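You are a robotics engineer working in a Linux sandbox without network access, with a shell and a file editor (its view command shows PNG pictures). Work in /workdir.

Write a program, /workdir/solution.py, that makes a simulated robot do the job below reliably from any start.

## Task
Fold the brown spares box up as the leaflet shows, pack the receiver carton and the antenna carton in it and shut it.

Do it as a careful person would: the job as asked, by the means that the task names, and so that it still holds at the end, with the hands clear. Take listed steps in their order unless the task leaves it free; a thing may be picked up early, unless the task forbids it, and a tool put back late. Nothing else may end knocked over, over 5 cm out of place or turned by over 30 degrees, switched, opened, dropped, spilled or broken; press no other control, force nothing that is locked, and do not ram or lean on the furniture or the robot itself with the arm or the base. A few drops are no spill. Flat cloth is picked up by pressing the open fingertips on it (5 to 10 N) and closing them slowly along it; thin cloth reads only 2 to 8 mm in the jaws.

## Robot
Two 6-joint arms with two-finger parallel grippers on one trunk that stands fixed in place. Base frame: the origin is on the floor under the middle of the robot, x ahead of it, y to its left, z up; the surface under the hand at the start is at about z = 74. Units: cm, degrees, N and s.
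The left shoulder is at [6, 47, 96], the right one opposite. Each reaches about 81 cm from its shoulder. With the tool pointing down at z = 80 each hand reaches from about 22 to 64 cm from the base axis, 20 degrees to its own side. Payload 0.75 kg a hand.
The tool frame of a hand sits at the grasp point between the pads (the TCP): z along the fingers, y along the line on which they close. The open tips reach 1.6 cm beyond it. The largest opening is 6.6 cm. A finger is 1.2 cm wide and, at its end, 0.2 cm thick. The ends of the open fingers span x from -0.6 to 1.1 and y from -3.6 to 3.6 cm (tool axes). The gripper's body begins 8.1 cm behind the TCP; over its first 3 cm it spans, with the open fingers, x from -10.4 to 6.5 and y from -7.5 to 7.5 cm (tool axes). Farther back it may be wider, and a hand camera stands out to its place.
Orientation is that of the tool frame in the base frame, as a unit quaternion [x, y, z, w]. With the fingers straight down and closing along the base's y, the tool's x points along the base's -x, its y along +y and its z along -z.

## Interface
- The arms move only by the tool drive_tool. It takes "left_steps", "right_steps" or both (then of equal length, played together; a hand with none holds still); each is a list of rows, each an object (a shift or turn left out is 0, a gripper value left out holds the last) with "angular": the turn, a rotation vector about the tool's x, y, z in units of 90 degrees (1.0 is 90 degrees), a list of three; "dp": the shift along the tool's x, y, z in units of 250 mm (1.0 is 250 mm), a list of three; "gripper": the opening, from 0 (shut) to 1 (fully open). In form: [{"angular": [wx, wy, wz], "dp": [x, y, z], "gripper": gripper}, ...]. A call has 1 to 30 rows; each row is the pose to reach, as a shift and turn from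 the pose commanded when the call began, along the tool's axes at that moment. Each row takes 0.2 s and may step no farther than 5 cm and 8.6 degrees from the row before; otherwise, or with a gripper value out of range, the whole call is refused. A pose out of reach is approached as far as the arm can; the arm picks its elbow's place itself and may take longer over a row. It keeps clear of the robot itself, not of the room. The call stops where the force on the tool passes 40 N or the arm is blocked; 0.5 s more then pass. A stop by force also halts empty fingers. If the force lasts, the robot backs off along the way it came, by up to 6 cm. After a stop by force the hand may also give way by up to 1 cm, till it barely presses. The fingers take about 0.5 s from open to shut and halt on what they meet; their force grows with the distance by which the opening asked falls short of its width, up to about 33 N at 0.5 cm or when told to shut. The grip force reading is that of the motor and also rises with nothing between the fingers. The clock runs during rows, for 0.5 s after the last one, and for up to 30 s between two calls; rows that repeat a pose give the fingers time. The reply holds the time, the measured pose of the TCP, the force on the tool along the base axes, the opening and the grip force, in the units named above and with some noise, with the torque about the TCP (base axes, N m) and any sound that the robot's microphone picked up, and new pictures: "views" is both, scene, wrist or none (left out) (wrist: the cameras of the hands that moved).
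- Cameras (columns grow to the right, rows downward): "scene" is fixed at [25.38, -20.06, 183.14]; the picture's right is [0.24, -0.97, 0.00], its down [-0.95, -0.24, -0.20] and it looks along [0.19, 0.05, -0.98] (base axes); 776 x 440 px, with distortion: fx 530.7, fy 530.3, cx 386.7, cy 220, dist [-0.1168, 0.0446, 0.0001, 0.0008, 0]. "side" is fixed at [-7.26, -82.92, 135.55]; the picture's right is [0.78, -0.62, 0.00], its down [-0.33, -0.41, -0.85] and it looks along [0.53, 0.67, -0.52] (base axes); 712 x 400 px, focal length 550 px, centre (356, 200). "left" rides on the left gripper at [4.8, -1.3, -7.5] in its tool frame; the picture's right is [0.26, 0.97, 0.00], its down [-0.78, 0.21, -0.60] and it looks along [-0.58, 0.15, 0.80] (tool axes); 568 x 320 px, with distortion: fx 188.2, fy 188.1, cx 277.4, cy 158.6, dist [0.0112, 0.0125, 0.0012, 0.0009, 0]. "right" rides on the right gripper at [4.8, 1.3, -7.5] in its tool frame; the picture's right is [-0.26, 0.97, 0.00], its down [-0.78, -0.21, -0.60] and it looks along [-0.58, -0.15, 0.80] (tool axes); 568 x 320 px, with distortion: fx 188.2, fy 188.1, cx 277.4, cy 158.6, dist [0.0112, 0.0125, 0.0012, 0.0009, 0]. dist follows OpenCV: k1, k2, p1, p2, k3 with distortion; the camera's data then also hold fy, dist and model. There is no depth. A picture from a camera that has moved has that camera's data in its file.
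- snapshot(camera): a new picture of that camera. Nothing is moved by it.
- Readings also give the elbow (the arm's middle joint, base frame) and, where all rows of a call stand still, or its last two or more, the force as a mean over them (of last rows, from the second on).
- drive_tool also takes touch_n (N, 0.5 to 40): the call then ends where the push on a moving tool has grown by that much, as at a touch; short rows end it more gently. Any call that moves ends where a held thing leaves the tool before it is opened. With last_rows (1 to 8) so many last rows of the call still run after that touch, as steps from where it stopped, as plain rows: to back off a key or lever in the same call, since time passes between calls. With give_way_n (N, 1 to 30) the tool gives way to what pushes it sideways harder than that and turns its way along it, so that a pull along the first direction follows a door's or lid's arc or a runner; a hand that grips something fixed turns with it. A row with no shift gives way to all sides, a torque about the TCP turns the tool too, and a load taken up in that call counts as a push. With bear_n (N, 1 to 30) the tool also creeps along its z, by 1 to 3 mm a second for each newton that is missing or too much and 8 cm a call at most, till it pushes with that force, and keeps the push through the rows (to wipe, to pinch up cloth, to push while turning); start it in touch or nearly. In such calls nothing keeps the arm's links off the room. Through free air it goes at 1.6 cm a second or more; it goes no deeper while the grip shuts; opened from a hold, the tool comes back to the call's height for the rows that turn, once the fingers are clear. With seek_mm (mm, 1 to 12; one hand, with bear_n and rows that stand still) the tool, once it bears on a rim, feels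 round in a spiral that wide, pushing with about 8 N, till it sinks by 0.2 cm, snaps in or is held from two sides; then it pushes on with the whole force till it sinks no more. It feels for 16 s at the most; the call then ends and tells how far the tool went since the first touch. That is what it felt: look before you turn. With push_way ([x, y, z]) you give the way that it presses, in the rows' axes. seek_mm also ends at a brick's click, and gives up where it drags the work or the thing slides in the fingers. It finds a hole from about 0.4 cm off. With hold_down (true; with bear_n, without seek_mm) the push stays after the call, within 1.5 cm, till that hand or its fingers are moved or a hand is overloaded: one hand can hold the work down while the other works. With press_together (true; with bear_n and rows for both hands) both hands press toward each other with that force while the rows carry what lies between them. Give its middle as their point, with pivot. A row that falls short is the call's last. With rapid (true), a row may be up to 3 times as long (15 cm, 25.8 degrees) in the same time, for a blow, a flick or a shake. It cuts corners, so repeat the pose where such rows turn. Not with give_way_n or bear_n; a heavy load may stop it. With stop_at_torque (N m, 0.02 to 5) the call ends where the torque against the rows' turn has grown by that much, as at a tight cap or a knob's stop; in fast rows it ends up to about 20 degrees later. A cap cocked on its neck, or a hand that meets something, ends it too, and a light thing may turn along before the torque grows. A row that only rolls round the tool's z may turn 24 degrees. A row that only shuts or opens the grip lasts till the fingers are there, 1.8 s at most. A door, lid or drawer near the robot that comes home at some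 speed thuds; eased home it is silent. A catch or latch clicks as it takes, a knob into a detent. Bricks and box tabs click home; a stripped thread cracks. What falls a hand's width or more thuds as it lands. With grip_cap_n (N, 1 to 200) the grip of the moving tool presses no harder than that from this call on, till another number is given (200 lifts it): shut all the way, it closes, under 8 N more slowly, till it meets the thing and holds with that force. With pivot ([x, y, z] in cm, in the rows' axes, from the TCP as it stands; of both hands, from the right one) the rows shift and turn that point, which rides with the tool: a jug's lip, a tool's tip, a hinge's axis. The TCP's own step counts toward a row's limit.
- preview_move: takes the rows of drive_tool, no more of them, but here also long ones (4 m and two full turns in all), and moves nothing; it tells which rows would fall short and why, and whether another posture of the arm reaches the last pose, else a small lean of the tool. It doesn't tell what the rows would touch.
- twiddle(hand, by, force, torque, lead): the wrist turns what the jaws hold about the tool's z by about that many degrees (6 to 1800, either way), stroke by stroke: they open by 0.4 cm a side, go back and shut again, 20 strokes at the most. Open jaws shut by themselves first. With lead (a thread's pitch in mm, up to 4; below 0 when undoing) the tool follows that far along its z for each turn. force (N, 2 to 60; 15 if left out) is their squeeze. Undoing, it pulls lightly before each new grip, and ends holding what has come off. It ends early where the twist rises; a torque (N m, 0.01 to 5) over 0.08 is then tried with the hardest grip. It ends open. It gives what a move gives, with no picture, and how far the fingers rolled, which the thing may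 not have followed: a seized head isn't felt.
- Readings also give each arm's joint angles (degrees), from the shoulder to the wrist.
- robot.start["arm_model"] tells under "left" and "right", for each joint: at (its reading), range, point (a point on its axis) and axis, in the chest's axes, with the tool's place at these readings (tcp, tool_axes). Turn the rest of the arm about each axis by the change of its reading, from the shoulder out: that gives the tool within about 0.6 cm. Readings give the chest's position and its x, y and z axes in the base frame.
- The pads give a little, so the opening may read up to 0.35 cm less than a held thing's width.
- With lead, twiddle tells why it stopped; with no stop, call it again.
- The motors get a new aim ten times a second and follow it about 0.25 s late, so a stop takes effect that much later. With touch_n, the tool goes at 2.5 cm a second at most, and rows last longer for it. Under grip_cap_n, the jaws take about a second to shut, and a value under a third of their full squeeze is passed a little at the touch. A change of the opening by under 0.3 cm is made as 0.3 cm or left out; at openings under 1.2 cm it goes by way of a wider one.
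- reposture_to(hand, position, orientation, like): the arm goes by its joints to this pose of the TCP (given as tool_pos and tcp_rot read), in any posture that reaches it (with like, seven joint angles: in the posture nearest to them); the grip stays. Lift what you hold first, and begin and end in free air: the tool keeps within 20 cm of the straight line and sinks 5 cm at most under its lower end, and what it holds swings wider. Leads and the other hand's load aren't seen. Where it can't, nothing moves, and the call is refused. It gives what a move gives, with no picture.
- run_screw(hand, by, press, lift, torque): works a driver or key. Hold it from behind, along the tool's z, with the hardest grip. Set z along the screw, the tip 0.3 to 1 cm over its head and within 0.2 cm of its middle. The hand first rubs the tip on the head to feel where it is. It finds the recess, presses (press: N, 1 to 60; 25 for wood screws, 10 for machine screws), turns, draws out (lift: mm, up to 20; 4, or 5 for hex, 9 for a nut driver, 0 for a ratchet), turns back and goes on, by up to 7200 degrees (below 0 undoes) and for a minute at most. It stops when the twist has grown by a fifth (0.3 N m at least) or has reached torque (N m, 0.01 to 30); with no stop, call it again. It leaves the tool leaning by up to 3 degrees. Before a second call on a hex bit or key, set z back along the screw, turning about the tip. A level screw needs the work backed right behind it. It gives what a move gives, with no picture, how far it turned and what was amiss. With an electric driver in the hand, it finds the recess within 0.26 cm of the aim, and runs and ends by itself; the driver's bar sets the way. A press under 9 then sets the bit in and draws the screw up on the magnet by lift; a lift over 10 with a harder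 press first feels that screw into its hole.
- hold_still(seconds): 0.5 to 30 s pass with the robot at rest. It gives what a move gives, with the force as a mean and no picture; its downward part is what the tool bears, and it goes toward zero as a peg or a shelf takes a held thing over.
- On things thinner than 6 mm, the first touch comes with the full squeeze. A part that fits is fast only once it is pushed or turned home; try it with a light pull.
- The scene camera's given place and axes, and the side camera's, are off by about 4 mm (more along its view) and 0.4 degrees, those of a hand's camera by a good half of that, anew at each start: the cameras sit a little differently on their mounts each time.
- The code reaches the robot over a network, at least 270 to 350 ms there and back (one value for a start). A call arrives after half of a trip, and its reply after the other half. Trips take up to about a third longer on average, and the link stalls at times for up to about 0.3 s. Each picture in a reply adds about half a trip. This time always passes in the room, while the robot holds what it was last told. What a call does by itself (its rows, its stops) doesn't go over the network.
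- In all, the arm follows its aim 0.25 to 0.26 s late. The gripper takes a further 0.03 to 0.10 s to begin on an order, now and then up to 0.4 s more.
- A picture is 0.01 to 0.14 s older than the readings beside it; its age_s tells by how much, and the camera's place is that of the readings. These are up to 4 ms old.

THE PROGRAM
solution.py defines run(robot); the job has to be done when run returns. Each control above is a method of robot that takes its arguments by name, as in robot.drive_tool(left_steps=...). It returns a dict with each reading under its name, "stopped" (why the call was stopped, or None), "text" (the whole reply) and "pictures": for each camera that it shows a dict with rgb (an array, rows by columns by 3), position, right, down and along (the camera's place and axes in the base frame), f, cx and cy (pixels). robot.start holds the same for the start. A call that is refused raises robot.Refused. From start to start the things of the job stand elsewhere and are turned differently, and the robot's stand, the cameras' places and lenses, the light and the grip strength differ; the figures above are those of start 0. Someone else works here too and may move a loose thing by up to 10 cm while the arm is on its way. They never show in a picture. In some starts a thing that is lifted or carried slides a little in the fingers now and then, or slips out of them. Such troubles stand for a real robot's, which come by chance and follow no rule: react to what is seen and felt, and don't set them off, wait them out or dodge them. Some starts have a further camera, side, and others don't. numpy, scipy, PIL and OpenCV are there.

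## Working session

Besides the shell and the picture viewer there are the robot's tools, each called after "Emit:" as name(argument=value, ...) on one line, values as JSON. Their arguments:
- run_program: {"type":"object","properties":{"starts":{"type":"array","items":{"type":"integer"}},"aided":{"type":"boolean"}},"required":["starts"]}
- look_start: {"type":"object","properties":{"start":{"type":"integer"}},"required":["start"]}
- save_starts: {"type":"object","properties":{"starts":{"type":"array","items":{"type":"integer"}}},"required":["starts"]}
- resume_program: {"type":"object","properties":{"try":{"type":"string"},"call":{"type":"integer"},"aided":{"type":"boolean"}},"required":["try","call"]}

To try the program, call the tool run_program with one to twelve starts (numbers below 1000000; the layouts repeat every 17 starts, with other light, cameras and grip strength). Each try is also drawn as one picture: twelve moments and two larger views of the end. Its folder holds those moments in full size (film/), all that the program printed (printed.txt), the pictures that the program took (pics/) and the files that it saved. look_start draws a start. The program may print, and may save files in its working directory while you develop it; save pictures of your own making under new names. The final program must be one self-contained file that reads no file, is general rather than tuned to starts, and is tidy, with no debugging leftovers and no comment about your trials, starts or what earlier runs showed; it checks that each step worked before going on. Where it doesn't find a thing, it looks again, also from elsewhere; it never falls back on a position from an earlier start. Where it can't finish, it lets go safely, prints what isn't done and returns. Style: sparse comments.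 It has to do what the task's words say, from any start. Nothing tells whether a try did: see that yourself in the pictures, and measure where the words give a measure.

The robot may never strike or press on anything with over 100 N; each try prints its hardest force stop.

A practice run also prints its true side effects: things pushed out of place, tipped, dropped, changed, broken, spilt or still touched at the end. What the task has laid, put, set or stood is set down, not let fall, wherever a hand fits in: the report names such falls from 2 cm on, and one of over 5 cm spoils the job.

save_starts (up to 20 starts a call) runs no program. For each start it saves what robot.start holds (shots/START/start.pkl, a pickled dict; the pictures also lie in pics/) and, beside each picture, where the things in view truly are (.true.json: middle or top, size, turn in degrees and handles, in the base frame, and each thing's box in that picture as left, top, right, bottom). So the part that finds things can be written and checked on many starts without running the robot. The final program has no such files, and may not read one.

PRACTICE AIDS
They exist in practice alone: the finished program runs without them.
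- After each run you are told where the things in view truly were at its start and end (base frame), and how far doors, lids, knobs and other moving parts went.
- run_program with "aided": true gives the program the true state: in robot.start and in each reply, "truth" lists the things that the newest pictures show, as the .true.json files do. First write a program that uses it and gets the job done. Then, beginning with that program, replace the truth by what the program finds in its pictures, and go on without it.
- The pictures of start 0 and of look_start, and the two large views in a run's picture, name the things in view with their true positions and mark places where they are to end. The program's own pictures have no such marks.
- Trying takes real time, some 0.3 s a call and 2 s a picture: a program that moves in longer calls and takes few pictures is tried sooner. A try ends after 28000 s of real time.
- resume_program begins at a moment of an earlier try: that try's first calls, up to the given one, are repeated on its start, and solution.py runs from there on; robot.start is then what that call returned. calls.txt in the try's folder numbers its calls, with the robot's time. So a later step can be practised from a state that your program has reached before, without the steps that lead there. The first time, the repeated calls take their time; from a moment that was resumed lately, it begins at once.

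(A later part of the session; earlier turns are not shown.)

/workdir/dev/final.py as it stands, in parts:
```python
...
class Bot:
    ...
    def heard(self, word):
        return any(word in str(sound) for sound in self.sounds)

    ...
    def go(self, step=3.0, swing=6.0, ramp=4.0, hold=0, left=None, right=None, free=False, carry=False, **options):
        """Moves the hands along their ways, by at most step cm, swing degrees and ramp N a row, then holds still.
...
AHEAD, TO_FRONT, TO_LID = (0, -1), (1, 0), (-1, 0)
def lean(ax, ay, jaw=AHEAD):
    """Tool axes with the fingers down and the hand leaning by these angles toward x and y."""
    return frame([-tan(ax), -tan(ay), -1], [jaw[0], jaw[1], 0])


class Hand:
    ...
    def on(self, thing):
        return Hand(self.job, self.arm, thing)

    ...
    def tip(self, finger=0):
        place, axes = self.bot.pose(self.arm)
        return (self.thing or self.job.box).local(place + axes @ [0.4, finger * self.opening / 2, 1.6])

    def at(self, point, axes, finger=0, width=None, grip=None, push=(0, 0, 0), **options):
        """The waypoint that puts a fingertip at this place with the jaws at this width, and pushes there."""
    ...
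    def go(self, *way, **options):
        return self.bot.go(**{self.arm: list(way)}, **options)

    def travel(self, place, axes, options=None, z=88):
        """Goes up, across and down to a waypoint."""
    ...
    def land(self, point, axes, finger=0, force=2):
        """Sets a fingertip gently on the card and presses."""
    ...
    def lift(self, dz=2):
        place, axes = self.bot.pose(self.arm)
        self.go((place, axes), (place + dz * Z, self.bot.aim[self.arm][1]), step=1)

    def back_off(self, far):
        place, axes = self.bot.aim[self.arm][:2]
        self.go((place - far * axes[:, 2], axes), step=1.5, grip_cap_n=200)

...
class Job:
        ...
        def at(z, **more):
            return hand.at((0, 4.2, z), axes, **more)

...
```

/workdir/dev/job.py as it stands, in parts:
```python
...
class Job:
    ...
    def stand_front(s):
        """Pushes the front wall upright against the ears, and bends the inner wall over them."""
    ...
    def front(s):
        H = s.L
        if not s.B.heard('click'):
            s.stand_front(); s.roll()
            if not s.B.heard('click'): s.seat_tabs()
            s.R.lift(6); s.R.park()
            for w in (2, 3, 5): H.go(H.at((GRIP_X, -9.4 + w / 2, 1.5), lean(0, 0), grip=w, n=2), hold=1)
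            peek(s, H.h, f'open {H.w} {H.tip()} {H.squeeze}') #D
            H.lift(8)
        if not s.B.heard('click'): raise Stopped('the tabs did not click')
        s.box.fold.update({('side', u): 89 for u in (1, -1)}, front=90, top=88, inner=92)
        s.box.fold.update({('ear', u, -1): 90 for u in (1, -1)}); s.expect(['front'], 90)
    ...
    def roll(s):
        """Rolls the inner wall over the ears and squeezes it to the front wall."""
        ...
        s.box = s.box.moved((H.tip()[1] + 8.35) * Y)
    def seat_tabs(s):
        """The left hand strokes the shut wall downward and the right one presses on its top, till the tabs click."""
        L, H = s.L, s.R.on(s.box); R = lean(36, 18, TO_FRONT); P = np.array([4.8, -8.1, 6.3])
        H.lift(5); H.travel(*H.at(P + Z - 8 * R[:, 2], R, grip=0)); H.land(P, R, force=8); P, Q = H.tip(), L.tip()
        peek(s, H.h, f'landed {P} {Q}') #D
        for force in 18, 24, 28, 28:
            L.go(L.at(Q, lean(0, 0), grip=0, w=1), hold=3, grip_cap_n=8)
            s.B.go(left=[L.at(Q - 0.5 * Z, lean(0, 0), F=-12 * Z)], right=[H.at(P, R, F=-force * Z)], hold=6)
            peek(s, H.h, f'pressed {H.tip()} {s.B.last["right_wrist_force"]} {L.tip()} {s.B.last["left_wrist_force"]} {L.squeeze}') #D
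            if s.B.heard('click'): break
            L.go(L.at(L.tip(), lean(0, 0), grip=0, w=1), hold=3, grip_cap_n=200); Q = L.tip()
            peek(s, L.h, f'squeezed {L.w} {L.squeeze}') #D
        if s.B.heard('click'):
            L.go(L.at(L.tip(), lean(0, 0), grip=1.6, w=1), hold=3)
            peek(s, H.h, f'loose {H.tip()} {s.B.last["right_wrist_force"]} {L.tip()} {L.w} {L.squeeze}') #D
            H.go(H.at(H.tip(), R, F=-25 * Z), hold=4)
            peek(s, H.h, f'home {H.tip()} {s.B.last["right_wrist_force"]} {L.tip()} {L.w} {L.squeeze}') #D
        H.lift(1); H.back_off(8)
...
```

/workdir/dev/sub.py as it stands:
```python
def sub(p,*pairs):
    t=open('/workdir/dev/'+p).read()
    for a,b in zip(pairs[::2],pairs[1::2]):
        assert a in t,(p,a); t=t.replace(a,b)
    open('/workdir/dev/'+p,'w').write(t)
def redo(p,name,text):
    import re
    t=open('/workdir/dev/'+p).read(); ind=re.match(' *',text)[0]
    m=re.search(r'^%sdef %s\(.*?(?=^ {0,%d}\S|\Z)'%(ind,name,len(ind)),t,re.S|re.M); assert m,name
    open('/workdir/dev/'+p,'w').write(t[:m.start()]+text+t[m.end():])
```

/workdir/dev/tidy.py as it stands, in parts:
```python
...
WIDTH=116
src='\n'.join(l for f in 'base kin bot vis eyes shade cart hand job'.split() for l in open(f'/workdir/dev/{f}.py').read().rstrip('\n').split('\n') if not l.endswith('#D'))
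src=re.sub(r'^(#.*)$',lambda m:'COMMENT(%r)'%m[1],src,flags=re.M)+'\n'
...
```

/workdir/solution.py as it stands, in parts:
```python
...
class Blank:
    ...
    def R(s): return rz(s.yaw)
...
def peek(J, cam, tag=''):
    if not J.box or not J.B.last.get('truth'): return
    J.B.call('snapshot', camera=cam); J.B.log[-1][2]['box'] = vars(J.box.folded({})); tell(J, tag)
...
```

```bash
cd /workdir; python3 - <<'E'
import sys; sys.path.insert(0,'/workdir/dev')
from sub import sub, redo
redo('job.py','seat_tabs','''    def seat_tabs(s):
        """The left hand strokes the shut wall downward and the right one presses on its top, till the tabs click and are home."""
        L, H = s.L, s.R.on(s.box); R = lean(36, 18, TO_FRONT); P = np.array([4.8, -8.1, 6.3])
        H.lift(5); H.travel(*H.at(P + Z - 8 * R[:, 2], R, grip=0)); H.land(P, R, force=8); P, Q = H.tip(), L.tip()
        peek(s, H.h, f'landed {P} {Q}') #D
        for force in 18, 24, 28, 28:
            L.go(L.at(Q, lean(0, 0), grip=0, w=1), hold=3, grip_cap_n=8)
            s.B.go(left=[L.at(Q - 0.5 * Z, lean(0, 0), F=-12 * Z)], right=[H.at(P, R, F=-force * Z)], hold=6)
            peek(s, H.h, f'pressed {H.tip()} {s.B.last["right_wrist_force"]} {L.tip()} {s.B.last["left_wrist_force"]} {L.squeeze}') #D
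            if s.B.heard('click'):
                L.go(L.at(L.tip(), lean(0, 0), grip=1.6, w=1), hold=3); H.go(H.at(H.tip(), R, F=-25 * Z), hold=4)
                peek(s, H.h, f'home {H.tip()} {s.B.last["right_wrist_force"]} {L.tip()} {L.w} {L.squeeze}') #D
                break
            L.go(L.at(L.tip(), lean(0, 0), grip=0, w=1), hold=3, grip_cap_n=200); Q = L.tip()
            peek(s, L.h, f'squeezed {L.w} {L.squeeze}') #D
        H.lift(1); H.back_off(8)
''')
sub('job.py', '''            s.stand_front(); s.roll()
            if not s.B.heard('click'): s.seat_tabs()
''', '''            s.stand_front(); s.roll(); s.seat_tabs()
''')
E
python3 dev/tidy.py | grep -v "unused\|never used"; diff dev/final.py dev/final_080.py; cp dev/final.py solution.py; python3 -c "import solution; print('ok')"; cat runs/080_start3415/printed.txt; cat runs/080_start3411/printed.txt
```

```text
>120 1443 """The left hand strokes the shut wall downward and the righ
1754 lines
1388c1388,1389
<             self.seat_tabs()
---
>             if not self.bot.heard('click'):
>                 self.seat_tabs()
1443c1444
<         """The left hand strokes the shut wall downward and the right one presses on its top, till the tabs click and are home."""
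---
>         """The left hand strokes the shut wall downward and the right one presses on its top, till the tabs click."""
1456,1457d1456
<                 left.go(left.at(left.tip(), lean(0, 0), grip=1.6, width=1), hold=3)
<                 right.go(right.at(right.tip(), axes, push=-25 * Z), hold=4)
ok
Trouble (put the receiver carton aside): the receiver carton is not in the jaws
The box is folded, packed and shut.
Trouble (fold the far wing in): the card slipped out of the pinch
Trouble (pack the receiver carton): the receiver carton is not in the jaws
The box is folded, packed and shut.
```

```bash
cd /workdir; python3 - <<'E'
import sys; sys.path.insert(0,'/workdir/dev')
from sub import sub
sub('job.py', "The left hand strokes the shut wall downward and the right one presses on its top, till the tabs click and are home.", "The left hand strokes the shut wall down and the right one presses its top, till the tabs are home.")
E
python3 dev/tidy.py | grep -v "unused\|never used"; cp dev/final.py solution.py; python3 -c "import solution; print('ok')"; sed -n 1380,1465p solution.py; ls runs/080_start3415/pics | grep png | head -40 | tr '\n' ' '; cat dev/mont.py
```

```text
1754 lines
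ok
            hand.go(way(90, 25, 36, rows=6), hold=1)
        self.box.fold.update(front=50, top=45, inner=70)

    def front(self):
        hand = self.left
        if not self.bot.heard('click'):
            self.stand_front()
            self.roll()
            self.seat_tabs()
            self.right.lift(6)
            self.right.park()
            for width in (2, 3, 5):
                hand.go(hand.at((GRIP_X, -9.4 + width / 2, 1.5), lean(0, 0), grip=width, rows=2), hold=1)
            hand.lift(8)
        if not self.bot.heard('click'):
            raise Stopped('the tabs did not click')
        self.box.fold.update({('side', u): 89 for u in (1, -1)}, front=90, top=88, inner=92)
        self.box.fold.update({('ear', u, -1): 90 for u in (1, -1)})
        self.expect(['front'], 90)

    def brace(self):
        """Holds both sides upright by drawing the back ears together under the right hand's fingers."""
        hand = self.right
        axes = lean(0, 60, TO_FRONT)

        def at(z, **more):
            return hand.at((0, 4.2, z), axes, **more)

        stroke = [(5.6, 6.6, 3), (5.2, 6.6, 6), (4.9, 5.8, 7), (4.6, 5.0, 8), (4.3, 4.2, 10), (4.2, 3.5, 12),
                  (4.1, 2.9, 13), (4.0, 2.5, 14)]
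        hand.travel(*at(11, grip=OPEN))
        hand.go(at(7.5), step=0.7, hold=2, free=True)
        hand.go(*[at(z, grip=width, push=-force * Z, rows=rows) for z, width, force in stroke for rows in (3, 2)],
                hold=1)

    def straddle(self, top, inner, along, tilt, **more):
        """The left hand's pose with one fingertip on the inner wall and the other outside the upright front wall."""
        point = front_point(89.5, top, inner, along)
        grip = min((point[1] + 9.0) / cos(tilt), 6)
        return self.left.at(point + GRIP_X * X, lean(0, -tilt), -1, grip=grip, **more)

    def roll(self):
        """Rolls the inner wall over the ears and squeezes it to the front wall."""
        hand = self.left
        for pose in (50, 40, 2.8, 40), (72, 42, 2.8, 25), (85, 45, 3.4, 10), (88, 48, 4.4, 3), (88, 55, 5, 0):
            hand.go(self.straddle(*pose, rows=6), hold=1)
        for width in (3.6, 2.9, 2.2, 1.5, 0.9, 0, 0):
            hand.go(hand.at((GRIP_X, -8.85 + max(width, 1) / 2, 2), lean(0, 0), grip=width, rows=2), hold=2)
        for _ in range(6):
            if hand.opening < 1.1:
                break

            def at(width, tilt, **more):
                return hand.at((GRIP_X, -8.85 + width / 2, 1.4), lean(0, tilt), **more)

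            width = hand.opening
            hand.go(at(width + 0.6, 4, grip=width + 0.6, rows=2), hold=2)
            hand.go(at(width, 4, grip=0), hold=4)
            hand.go(at(hand.opening, -2, rows=4), hold=2)
        hand.go(hand.at((GRIP_X, -8.85 + max(hand.opening, 1) / 2, 2), lean(0, 0), grip=0, width=1, rows=2), hold=2)
        self.box = self.box.moved((hand.tip()[1] + 8.35) * Y)

    def seat_tabs(self):
        """The left hand strokes the shut wall down and the right one presses its top, till the tabs are home."""
        left, right = self.left, self.right.on(self.box)
        axes = lean(36, 18, TO_FRONT)
        point = np.array([4.8, -8.1, 6.3])
        right.lift(5)
        right.travel(*right.at(point + Z - 8 * axes[:, 2], axes, grip=0))
        right.land(point, axes, force=8)
        point, grasp = right.tip(), left.tip()
        for force in 18, 24, 28, 28:
            left.go(left.at(grasp, lean(0, 0), grip=0, width=1), hold=3, grip_cap_n=8)
            self.bot.go(left=[left.at(grasp - 0.5 * Z, lean(0, 0), push=-12 * Z)],
                        right=[right.at(point, axes, push=-force * Z)], hold=6)
            if self.bot.heard('click'):
                left.go(left.at(left.tip(), lean(0, 0), grip=1.6, width=1), hold=3)
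                right.go(right.at(right.tip(), axes, push=-25 * Z), hold=4)
                break
            left.go(left.at(left.tip(), lean(0, 0), grip=0, width=1), hold=3, grip_cap_n=200)
            grasp = left.tip()
        right.lift(1)
        right.back_off(8)

    def steady(self):
        self.left.hold((0, -7.3, 6.0), lean(0, -50), 0, 11)
000_left.png 000_right.png 000_scene.png 000_side.png 004_scene.png 007_right.png 009_right.png 013_right.png 016_right.png 018_right.png 024_left.png 026_left.png 029_left.png 032_left.png 034_left.png 038_scene.png 039_scene.png 040_scene.png 044_left.png 059_scene.png 060_scene.png 064_left.png 082_scene.png 086_left.png 104_scene.png 106_scene.png 116_scene.png 118_scene.png 128_scene.png 130_scene.png 149_scene.png 151_scene.png 160_scene.png 162_right.png 164_right.png 166_right.png 169_right.png 171_right.png 173_right.png 175_right.png import sys
from PIL import Image, ImageDraw
def mont(files,out,cols=2,scale=1.0,crop=None):
    ims=[]
    for f in files:
        im=Image.open(f).convert('RGB')
        if crop: im=im.crop(crop)
        im=im.resize((int(im.width*scale),int(im.height*scale)),Image.LANCZOS)
        ImageDraw.Draw(im).text((3,3),f.split('/')[-1],fill=(255,0,255)); ims.append(im)
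    w=max(i.width for i in ims);h=max(i.height for i in ims);rows=(len(ims)+cols-1)//cols
    M=Image.new('RGB',(w*cols,h*rows))
    for j,im in enumerate(ims): M.paste(im,((j%cols)*w,(j//cols)*h))
    M.save(out)
if __name__=='__main__':
    a=sys.argv[1:]; cols=int(a[0]); sc=float(a[1]); crop=None
    if ',' in a[2]: crop=tuple(map(int,a.pop(2).split(',')))
    mont(a[2:],'/workdir/a.png',cols,sc,crop)
```

```bash
cd /workdir; P=runs/080_start3415/pics; python3 dev/mont.py 2 0.8 $P/040_scene.png $P/044_left.png $P/059_scene.png $P/064_left.png; sed -n 40,66p runs/080_start3415/calls.txt | tr '\n' ';'
```

```text
40 116.0 s drive_tool;41 117.4 s drive_tool;42 119.3 s drive_tool;43 124.9 s drive_tool;44 126.7 s drive_tool;45 127.0 s snapshot;46 132.9 s snapshot;47 140.2 s drive_tool;48 143.0 s drive_tool;49 143.3 s snapshot;50 152.3 s drive_tool;51 153.9 s drive_tool;52 155.7 s drive_tool;53 158.5 s drive_tool;54 159.9 s drive_tool;55 165.4 s drive_tool;56 167.0 s drive_tool;57 171.3 s drive_tool;58 172.9 s drive_tool;59 174.5 s drive_tool;60 176.1 s drive_tool;61 177.6 s drive_tool;62 179.4 s drive_tool;63 182.6 s drive_tool;64 182.9 s snapshot;65 194.1 s drive_tool;66 198.3 s drive_tool;
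```

View /workdir/a.png

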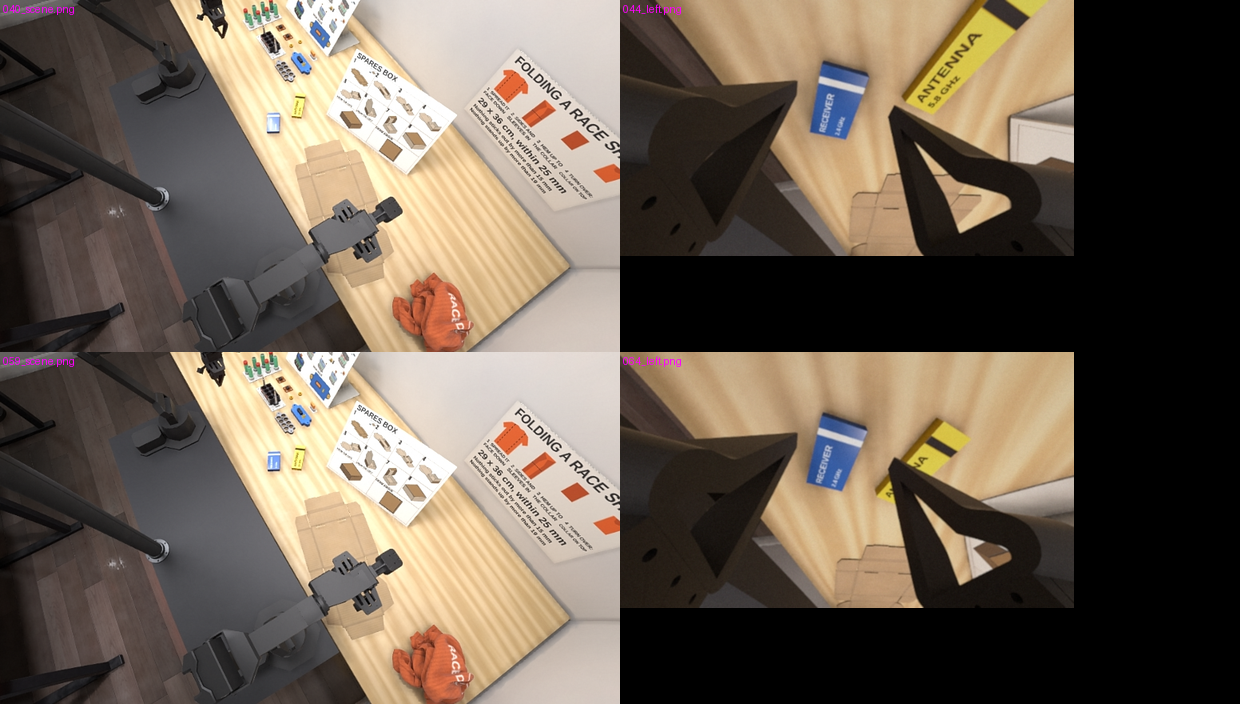

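Emit:
run_program(starts=[51001,51002,51003,51004,51005,51006,51007,51008,51010,51012,51013,51015], aided=false)

```text
start 51001: the program ran to its end; ended at 1639 s after 661 calls; force stops 0; side effects: none; picture: runs/083_start51001/film.png
truly, at the start (base frame, cm): brown spares box middle [31.5, -18.0, 74.1], turned -158.0 degrees; receiver carton middle [28.6, 20.9, 74.8], turned -101.0 degrees; brown spares box inside top [31.5, -18.1, 74.3], turned -158.0 degrees; antenna carton middle [39.2, 14.9, 74.8], turned 54.0 degrees; brown spares box front wall middle [27.1, -7.3, 74.1], turned to -0.0 degrees (shut 90.0, open 0.0); brown spares box inner wall middle [24.7, -1.4, 74.1], turned to -0.0 degrees (shut 90.0, open 0.0); brown spares box wall top middle [25.9, -4.3, 74.1], turned to -0.0 degrees (shut 90.0, open 0.0); brown spares box left front ear middle [37.4, -3.4, 74.1], turned to -0.0 degrees (shut 90.0, open 0.0); brown spares box right front ear middle [17.0, -11.7, 74.1], turned to -0.0 degrees (shut 90.0, open 0.0); brown spares box right side middle [21.2, -22.1, 74.1], turned to -0.0 degrees (shut 90.0, open 0.0); brown spares box left side middle [41.7, -13.8, 74.1], turned to -0.0 degrees (shut 90.0, open 0.0); grey cell spacer middle [44.0, 38.5, 75.0], turned -90.0 degrees; brown spares box back wall middle [35.8, -28.7, 74.1], turned to -0.0 degrees (shut 90.0, open 0.0); brown spares box right back ear middle [25.5, -32.5, 74.1], turned to 0.0 degrees (shut 90.0, open 0.0); brown spares box left back ear middle [45.9, -24.3, 74.1], turned to 0.0 degrees (shut 90.0, open 0.0); blue pack lid middle [52.7, 38.5, 75.7], turned -90.0 degrees
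truly, at the end (base frame, cm): brown spares box middle [39.9, 8.8, 74.1], turned 178.0 degrees; receiver carton middle [39.4, 5.4, 75.1], turned -3.0 degrees; brown spares box inside top [39.9, 8.6, 74.3], turned 178.0 degrees; antenna carton middle [39.2, 11.4, 75.1], turned 178.0 degrees; grey cell spacer middle [44.0, 38.5, 75.0], turned -90.0 degrees; cell holder middle [46.0, 57.0, 79.4], turned -90.0 degrees; brown spares box wall top middle [40.2, 17.1, 79.8], turned to 93.1 degrees (shut 90.0, open 0.0); brown spares box right front ear middle [35.0, 17.3, 77.0], turned to 89.6 degrees (shut 90.0, open 0.0); blue pack lid middle [52.7, 38.5, 75.7], turned -90.0 degrees; brown spares box front wall middle [40.2, 17.5, 77.0], turned to 89.5 degrees (shut 90.0, open 0.0); brown spares box inner wall middle [40.2, 16.7, 77.0], turned to 86.2 degrees (shut 90.0, open 0.0); brown spares box lid flap middle [40.2, 16.3, 77.0], turned to 86.2 degrees (shut 90.0, open 0.0); gold thumb nut middle [54.2, 50.8, 74.6], turned -90.0 degrees; brown spares box left front ear middle [45.4, 16.9, 77.0], turned to 89.6 degrees (shut 90.0, open 0.0); orange fuse middle [59.7, 39.5, 75.9], turned -90.0 degrees; orange t-shirt middle [38.3, -77.2, 78.0], its own corners (two of the hem, then the upper outer ends) [[39.3, -65.5, 74.2], [40.2, -78.3, 74.2], [27.9, -67.1, 74.2], [45.4, -69.9, 74.1]], the middle of its top edge [35.9, -90.6, 74.5], 13% lying open
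truly, parts that move: brown spares box front wall turns from 90 (shut) to 0 (open) degrees: -0 at the start, -0.2 to 90.5 on the way, 89.5 at the end; brown spares box inner wall turns from 90 (shut) to 0 (open) degrees: -0 at the start, -0 to 108.1 on the way, 86.2 at the end; brown spares box wall top turns from 90 (shut) to 0 (open) degrees: -0 at the start, -0.2 to 97.3 on the way, 93.1 at the end; brown spares box left front ear turns from 90 (shut) to 0 (open) degrees: -0 at the start, -0.2 to 147.8 on the way, 89.6 at the end; brown spares box right front ear turns from 90 (shut) to 0 (open) degrees: -0 at the start, -2 to 145.2 on the way, 89.6 at the end; brown spares box right side turns from 90 (shut) to 0 (open) degrees: -0 at the start, -0 to 135.4 on the way, 89.6 at the end; brown spares box left side turns from 90 (shut) to 0 (open) degrees: -0 at the start, -0 to 134.2 on the way, 89.6 at the end; brown spares box back wall turns from 90 (shut) to 0 (open) degrees: -0 at the start, -0.1 to 90.4 on the way, 87.9 at the end
The box is folded, packed and shut.

start 51002: the program ran to its end; ended at 1708 s after 664 calls; force stops 0; side effects: none; picture: runs/083_start51002/film.png
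truly, at the start (base frame, cm): brown spares box middle [47.4, -14.1, 74.1], turned -164.0 degrees; receiver carton middle [35.0, 14.5, 74.8], turned 133.0 degrees; brown spares box inside top [47.5, -14.3, 74.3], turned -164.0 degrees; antenna carton middle [45.8, 18.1, 74.8], turned -105.0 degrees; brown spares box inner wall middle [42.4, 3.0, 74.1], turned to -0.0 degrees (shut 90.0, open 0.0); brown spares box right side middle [36.8, -17.2, 74.1], turned to -0.0 degrees (shut 90.0, open 0.0); brown spares box right front ear middle [33.7, -6.4, 74.1], turned to -0.0 degrees (shut 90.0, open 0.0); brown spares box wall top middle [43.3, 0.0, 74.1], turned to -0.0 degrees (shut 90.0, open 0.0); brown spares box front wall middle [44.2, -3.1, 74.1], turned to -0.0 degrees (shut 90.0, open 0.0); brown spares box right back ear middle [40.0, -28.0, 74.1], turned to 0.0 degrees (shut 90.0, open 0.0); brown spares box left front ear middle [54.8, -0.3, 74.1], turned to -0.0 degrees (shut 90.0, open 0.0); brown spares box back wall middle [50.6, -25.2, 74.1], turned to -0.0 degrees (shut 90.0, open 0.0); brown spares box left side middle [58.0, -11.1, 74.1], turned to -0.0 degrees (shut 90.0, open 0.0); brown spares box right lid wing middle [44.2, -38.9, 74.1], turned to 0.0 degrees (shut 90.0, open 0.0); brown spares box left back ear middle [61.1, -21.9, 74.1], turned to 0.0 degrees (shut 90.0, open 0.0); brown spares box lid middle [53.7, -35.8, 74.1], turned to 0.0 degrees (shut 90.0, open 0.0)
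truly, at the end (base frame, cm): brown spares box middle [38.7, 8.0, 74.1], turned -180.0 degrees; receiver carton middle [38.3, 4.9, 75.1], turned -179.0 degrees; brown spares box inside top [38.7, 7.9, 74.3], turned -180.0 degrees; antenna carton middle [38.3, 10.8, 75.1], turned 1.0 degrees; brown spares box wall top middle [38.7, 16.4, 79.8], turned to 92.2 degrees (shut 90.0, open 0.0); brown spares box right front ear middle [33.4, 16.4, 77.0], turned to 89.6 degrees (shut 90.0, open 0.0); brown spares box front wall middle [38.7, 16.7, 77.0], turned to 89.5 degrees (shut 90.0, open 0.0); brown spares box inner wall middle [38.7, 16.0, 77.0], turned to 87.0 degrees (shut 90.0, open 0.0); grey cell spacer middle [54.0, 38.5, 75.0], turned -90.0 degrees; brown spares box lid flap middle [38.7, 15.6, 76.8], turned to 85.4 degrees (shut 90.0, open 0.0); brown spares box left front ear middle [43.9, 16.4, 77.0], turned to 89.6 degrees (shut 90.0, open 0.0); cell holder middle [56.0, 57.0, 79.4], turned -90.0 degrees; brown spares box right side middle [30.5, 8.0, 77.0], turned to 89.7 degrees (shut 90.0, open 0.0); brown spares box right lid wing middle [30.9, 7.6, 77.3], turned to 88.3 degrees (shut 90.0, open 0.0); brown spares box lid middle [38.7, 7.3, 79.5], turned to 94.4 degrees (shut 90.0, open 0.0); blue pack lid middle [62.7, 38.5, 75.7], turned -90.0 degrees
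truly, parts that move: brown spares box inner wall turns from 90 (shut) to 0 (open) degrees: -0 at the start, -0 to 111.2 on the way, 87 at the end; brown spares box right side turns from 90 (shut) to 0 (open) degrees: -0 at the start, -0 to 134.9 on the way, 89.7 at the end; brown spares box right front ear turns from 90 (shut) to 0 (open) degrees: -0 at the start, -1.3 to 152.2 on the way, 89.6 at the end; brown spares box wall top turns from 90 (shut) to 0 (open) degrees: -0 at the start, -0.1 to 96.2 on the way, 92.2 at the end; brown spares box front wall turns from 90 (shut) to 0 (open) degrees: -0 at the start, -0.2 to 90.5 on the way, 89.5 at the end; brown spares box right back ear turns from 90 (shut) to 0 (open) degrees: 0 at the start, -1.3 to 164.3 on the way, 89.5 at the end; brown spares box left front ear turns from 90 (shut) to 0 (open) degrees: -0 at the start, -0.5 to 146.7 on the way, 89.6 at the end; brown spares box back wall turns from 90 (shut) to 0 (open) degrees: -0 at the start, -0.2 to 90.4 on the way, 87.9 at the end
The box is folded, packed and shut.

start 51003: the program ran to its end; ended at 1698 s after 669 calls; force stops 0; side effects: none; picture: runs/083_start51003/film.png
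truly, at the start (base frame, cm): brown spares box middle [37.5, -23.3, 74.1], turned 169.0 degrees; receiver carton middle [28.2, 14.7, 74.8], turned -81.0 degrees; brown spares box inside top [37.5, -23.5, 74.3], turned 169.0 degrees; antenna carton middle [43.1, 16.7, 74.8], turned -75.0 degrees; brown spares box right front ear middle [28.8, -10.2, 74.1], turned to -0.0 degrees (shut 90.0, open 0.0); brown spares box right side middle [26.7, -21.3, 74.1], turned to -0.0 degrees (shut 90.0, open 0.0); brown spares box front wall middle [39.7, -12.0, 74.1], turned to -0.0 degrees (shut 90.0, open 0.0); brown spares box wall top middle [40.3, -8.9, 74.1], turned to -0.0 degrees (shut 90.0, open 0.0); brown spares box inner wall middle [40.9, -5.8, 74.1], turned to -0.0 degrees (shut 90.0, open 0.0); brown spares box right back ear middle [24.6, -32.3, 74.1], turned to 0.0 degrees (shut 90.0, open 0.0); brown spares box back wall middle [35.4, -34.7, 74.1], turned to -0.0 degrees (shut 90.0, open 0.0); brown spares box left front ear middle [50.4, -14.3, 74.1], turned to -0.0 degrees (shut 90.0, open 0.0); brown spares box left side middle [48.4, -25.4, 74.1], turned to -0.0 degrees (shut 90.0, open 0.0); brown spares box left back ear middle [46.3, -36.4, 74.1], turned to 0.0 degrees (shut 90.0, open 0.0); box leaflet middle [66.0, -17.4, 87.3], turned -90.0 degrees; brown spares box right lid wing middle [23.5, -44.0, 74.1], turned to 0.0 degrees (shut 90.0, open 0.0)
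truly, at the end (base frame, cm): brown spares box middle [38.3, 7.9, 74.1], turned 176.0 degrees; receiver carton middle [37.7, 4.7, 75.1], turned -4.0 degrees; brown spares box inside top [38.3, 7.8, 74.3], turned 176.0 degrees; antenna carton middle [37.8, 10.7, 75.1], turned -4.0 degrees; grey cell spacer middle [49.0, 33.5, 75.0], turned -90.0 degrees; brown spares box wall top middle [38.9, 16.3, 79.8], turned to 94.1 degrees (shut 90.0, open 0.0); cell holder middle [51.0, 52.0, 79.4], turned -90.0 degrees; brown spares box right front ear middle [33.7, 16.6, 77.0], turned to 89.6 degrees (shut 90.0, open 0.0); brown spares box front wall middle [38.9, 16.6, 77.0], turned to 89.5 degrees (shut 90.0, open 0.0); brown spares box inner wall middle [38.9, 15.9, 77.0], turned to 85.2 degrees (shut 90.0, open 0.0); brown spares box lid flap middle [38.9, 15.4, 76.8], turned to 85.4 degrees (shut 90.0, open 0.0); brown spares box left front ear middle [44.1, 15.9, 77.0], turned to 89.6 degrees (shut 90.0, open 0.0); blue pack lid middle [57.7, 33.5, 75.7], turned -90.0 degrees; lithium cell middle [48.5, 68.7, 77.9], turned 90.0 degrees; gold thumb nut middle [59.2, 45.8, 74.6], turned -90.0 degrees; brown spares box right side middle [30.2, 8.5, 77.0], turned to 89.7 degrees (shut 90.0, open 0.0)
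truly, parts that move: brown spares box right front ear turns from 90 (shut) to 0 (open) degrees: -0 at the start, -1.3 to 147.4 on the way, 89.6 at the end; brown spares box right side turns from 90 (shut) to 0 (open) degrees: -0 at the start, -0 to 134.7 on the way, 89.7 at the end; brown spares box front wall turns from 90 (shut) to 0 (open) degrees: -0 at the start, -0.2 to 90.5 on the way, 89.5 at the end; brown spares box wall top turns from 90 (shut) to 0 (open) degrees: -0 at the start, -0.1 to 96.9 on the way, 94.1 at the end; brown spares box inner wall turns from 90 (shut) to 0 (open) degrees: -0 at the start, -0 to 108.9 on the way, 85.2 at the end; brown spares box right back ear turns from 90 (shut) to 0 (open) degrees: 0 at the start, -1.2 to 160 on the way, 89.5 at the end; brown spares box back wall turns from 90 (shut) to 0 (open) degrees: -0 at the start, -0 to 90.4 on the way, 87.9 at the end; brown spares box left front ear turns from 90 (shut) to 0 (open) degrees: -0 at the start, -1.9 to 144.9 on the way, 89.6 at the end
Trouble (put the antenna carton aside): a finger came down on the antenna carton
The box is folded, packed and shut.

start 51004: the program ran to its end; ended at 1707 s after 674 calls; force stops 0; side effects: none; picture: runs/083_start51004/film.png
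truly, at the start (base frame, cm): brown spares box middle [47.3, -31.6, 74.2], turned 166.0 degrees; receiver carton middle [34.9, 8.1, 74.8], turned -129.0 degrees; brown spares box inside top [47.2, -31.7, 74.3], turned 166.0 degrees; antenna carton middle [45.0, 4.9, 74.8], turned 84.0 degrees; brown spares box right side middle [36.6, -28.8, 74.1], turned to -0.0 degrees (shut 90.0, open 0.0); brown spares box right front ear middle [39.4, -17.9, 74.2], turned to -0.0 degrees (shut 90.0, open 0.0); brown spares box right back ear middle [33.8, -39.7, 74.1], turned to 0.0 degrees (shut 90.0, open 0.0); brown spares box front wall middle [50.2, -20.4, 74.1], turned to -0.0 degrees (shut 90.0, open 0.0); brown spares box back wall middle [44.4, -42.7, 74.2], turned to 0.0 degrees (shut 90.0, open 0.0); brown spares box wall top middle [51.0, -17.3, 74.1], turned to 0.0 degrees (shut 90.0, open 0.0); brown spares box inner wall middle [51.7, -14.3, 74.1], turned to 0.0 degrees (shut 90.0, open 0.0); brown spares box left side middle [58.0, -34.3, 74.1], turned to -0.0 degrees (shut 90.0, open 0.0); brown spares box left front ear middle [60.7, -23.4, 74.2], turned to -0.0 degrees (shut 90.0, open 0.0); brown spares box right lid wing middle [32.0, -51.2, 74.2], turned to 0.0 degrees (shut 90.0, open 0.0); brown spares box left back ear middle [55.1, -45.2, 74.1], turned to 0.0 degrees (shut 90.0, open 0.0); brown spares box lid middle [41.7, -53.4, 74.2], turned to -0.0 degrees (shut 90.0, open 0.0)
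truly, at the end (base frame, cm): brown spares box middle [38.6, 8.1, 74.1], turned 178.0 degrees; receiver carton middle [37.8, 5.0, 75.1], turned -2.0 degrees; brown spares box inside top [38.6, 8.0, 74.3], turned 178.0 degrees; antenna carton middle [38.1, 11.0, 75.1], turned 178.0 degrees; brown spares box wall top middle [38.9, 16.5, 79.8], turned to 92.8 degrees (shut 90.0, open 0.0); brown spares box right front ear middle [33.7, 16.7, 77.0], turned to 89.6 degrees (shut 90.0, open 0.0); brown spares box front wall middle [38.9, 16.8, 77.0], turned to 89.5 degrees (shut 90.0, open 0.0); brown spares box inner wall middle [38.9, 16.1, 77.0], turned to 86.4 degrees (shut 90.0, open 0.0); brown spares box lid flap middle [38.9, 15.6, 76.8], turned to 85.4 degrees (shut 90.0, open 0.0); cell holder middle [56.0, 47.0, 79.4], turned -90.0 degrees; brown spares box left front ear middle [44.1, 16.3, 77.0], turned to 89.6 degrees (shut 90.0, open 0.0); grey cell spacer middle [54.0, 28.5, 75.0], turned -90.0 degrees; lithium cell middle [53.5, 63.7, 77.9], turned 90.0 degrees; brown spares box right side middle [30.4, 8.4, 77.0], turned to 89.7 degrees (shut 90.0, open 0.0); brown spares box right lid wing middle [30.9, 8.0, 77.3], turned to 89.6 degrees (shut 90.0, open 0.0); brown spares box lid middle [38.6, 7.4, 79.5], turned to 94.4 degrees (shut 90.0, open 0.0)
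truly, parts that move: brown spares box right side turns from 90 (shut) to 0 (open) degrees: -0 at the start, -0 to 135.9 on the way, 89.7 at the end; brown spares box right front ear turns from 90 (shut) to 0 (open) degrees: -0 at the start, -2.9 to 146.9 on the way, 89.6 at the end; brown spares box right back ear turns from 90 (shut) to 0 (open) degrees: 0 at the start, -2.9 to 161.4 on the way, 89.5 at the end; brown spares box front wall turns from 90 (shut) to 0 (open) degrees: -0 at the start, -0.3 to 90.5 on the way, 89.5 at the end; brown spares box back wall turns from 90 (shut) to 0 (open) degrees: 0 at the start, -0.4 to 90.4 on the way, 87.9 at the end; brown spares box wall top turns from 90 (shut) to 0 (open) degrees: 0 at the start, -0.1 to 97.7 on the way, 92.8 at the end; brown spares box inner wall turns from 90 (shut) to 0 (open) degrees: 0 at the start, 0 to 107.1 on the way, 86.4 at the end; brown spares box left side turns from 90 (shut) to 0 (open) degrees: -0 at the start, -0 to 135 on the way, 89.7 at the end
The box is folded, packed and shut.

start 51005: the program ran to its end; ended at 1675 s after 660 calls; force stops 0; side effects: none; picture: runs/083_start51005/film.png
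truly, at the start (base frame, cm): brown spares box middle [49.6, -15.7, 74.1], turned 179.0 degrees; receiver carton middle [38.9, 11.6, 74.8], turned 9.0 degrees; brown spares box inside top [49.6, -15.9, 74.3], turned 179.0 degrees; antenna carton middle [53.1, 12.2, 74.8], turned -152.0 degrees; brown spares box right side middle [38.6, -15.4, 74.1], turned to -0.0 degrees (shut 90.0, open 0.0); brown spares box right back ear middle [38.3, -26.7, 74.1], turned to 0.0 degrees (shut 90.0, open 0.0); brown spares box back wall middle [49.3, -27.2, 74.1], turned to -0.0 degrees (shut 90.0, open 0.0); brown spares box right front ear middle [38.8, -4.2, 74.1], turned to -0.0 degrees (shut 90.0, open 0.0); brown spares box right lid wing middle [39.1, -38.3, 74.1], turned to 0.0 degrees (shut 90.0, open 0.0); brown spares box front wall middle [49.8, -4.2, 74.1], turned to -0.0 degrees (shut 90.0, open 0.0); brown spares box lid middle [49.1, -38.2, 74.1], turned to 0.0 degrees (shut 90.0, open 0.0); brown spares box wall top middle [49.9, -1.0, 74.1], turned to -0.0 degrees (shut 90.0, open 0.0); brown spares box inner wall middle [50.0, 2.2, 74.1], turned to -0.0 degrees (shut 90.0, open 0.0); brown spares box left side middle [60.6, -15.9, 74.1], turned to -0.0 degrees (shut 90.0, open 0.0); brown spares box left back ear middle [60.3, -27.2, 74.1], turned to 0.0 degrees (shut 90.0, open 0.0); brown spares box left front ear middle [60.8, -4.7, 74.1], turned to -0.0 degrees (shut 90.0, open 0.0)
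truly, at the end (base frame, cm): brown spares box middle [39.4, 7.1, 74.1], turned -177.0 degrees; receiver carton middle [39.5, 3.8, 75.1], turned 4.0 degrees; brown spares box inside top [39.4, 6.9, 74.3], turned -177.0 degrees; antenna carton middle [38.9, 9.8, 75.1], turned -177.0 degrees; brown spares box wall top middle [38.9, 15.4, 79.9], turned to 90.4 degrees (shut 90.0, open 0.0); brown spares box right front ear middle [33.7, 15.1, 77.0], turned to 89.6 degrees (shut 90.0, open 0.0); brown spares box front wall middle [38.9, 15.7, 77.0], turned to 89.5 degrees (shut 90.0, open 0.0); brown spares box inner wall middle [38.9, 15.0, 77.0], turned to 88.9 degrees (shut 90.0, open 0.0); brown spares box lid flap middle [39.0, 14.6, 77.1], turned to 86.5 degrees (shut 90.0, open 0.0); brown spares box left front ear middle [44.1, 15.7, 77.0], turned to 89.6 degrees (shut 90.0, open 0.0); grey cell spacer middle [59.0, 38.5, 75.0], turned -90.0 degrees; brown spares box right side middle [31.2, 6.6, 77.0], turned to 89.5 degrees (shut 90.0, open 0.0); brown spares box right lid wing middle [31.6, 6.2, 77.4], turned to 88.2 degrees (shut 90.0, open 0.0); brown spares box lid middle [39.4, 6.4, 79.7], turned to 93.3 degrees (shut 90.0, open 0.0); cell holder middle [61.0, 57.0, 79.4], turned -90.0 degrees
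truly, parts that move: brown spares box right side turns from 90 (shut) to 0 (open) degrees: -0 at the start, -0 to 133.2 on the way, 89.5 at the end; brown spares box right back ear turns from 90 (shut) to 0 (open) degrees: 0 at the start, 0 to 163.7 on the way, 89.5 at the end; brown spares box back wall turns from 90 (shut) to 0 (open) degrees: -0 at the start, -0.4 to 90.4 on the way, 87.8 at the end; brown spares box right front ear turns from 90 (shut) to 0 (open) degrees: -0 at the start, -0.1 to 147.3 on the way, 89.6 at the end; brown spares box right lid wing turns from 90 (shut) to 0 (open) degrees: 0 at the start, 0 to 160.5 on the way, 88.2 at the end; brown spares box front wall turns from 90 (shut) to 0 (open) degrees: -0 at the start, -0.8 to 90.5 on the way, 89.5 at the end; brown spares box lid turns from 90 (shut) to 0 (open) degrees: 0 at the start, -2.4 to 93.3 on the way, 93.3 at the end; brown spares box wall top turns from 90 (shut) to 0 (open) degrees: -0 at the start, -0.1 to 98 on the way, 90.4 at the end
The box is folded, packed and shut.

start 51006: the program ran to its end; ended at 1850 s after 724 calls; force stops 0; side effects: none; picture: runs/083_start51006/film.png
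truly, at the start (base frame, cm): brown spares box middle [40.8, -3.2, 74.1], turned 145.0 degrees; receiver carton middle [31.0, 24.7, 74.8], turned 65.0 degrees; brown spares box inside top [40.7, -3.4, 74.3], turned 145.0 degrees; antenna carton middle [43.6, 30.9, 74.8], turned -27.0 degrees; brown spares box right front ear middle [38.1, 12.3, 74.1], turned to -0.0 degrees (shut 90.0, open 0.0); brown spares box back wall middle [34.3, -12.7, 74.1], turned to -0.0 degrees (shut 90.0, open 0.0); brown spares box right back ear middle [25.3, -6.3, 74.1], turned to 0.0 degrees (shut 90.0, open 0.0); brown spares box right side middle [31.7, 3.0, 74.1], turned to -0.0 degrees (shut 90.0, open 0.0); brown spares box left back ear middle [43.5, -18.8, 74.1], turned to 0.0 degrees (shut 90.0, open 0.0); brown spares box inner wall middle [50.9, 11.5, 74.1], turned to -0.0 degrees (shut 90.0, open 0.0); brown spares box wall top middle [49.1, 8.9, 74.1], turned to -0.0 degrees (shut 90.0, open 0.0); brown spares box lid middle [28.0, -21.8, 74.1], turned to 0.0 degrees (shut 90.0, open 0.0); brown spares box left side middle [49.9, -9.5, 74.1], turned to -0.0 degrees (shut 90.0, open 0.0); brown spares box front wall middle [47.3, 6.2, 74.1], turned to -0.0 degrees (shut 90.0, open 0.0); brown spares box right lid wing middle [19.6, -16.5, 74.1], turned to 0.0 degrees (shut 90.0, open 0.0); brown spares box left lid wing middle [36.0, -27.7, 74.1], turned to 0.0 degrees (shut 90.0, open 0.0)
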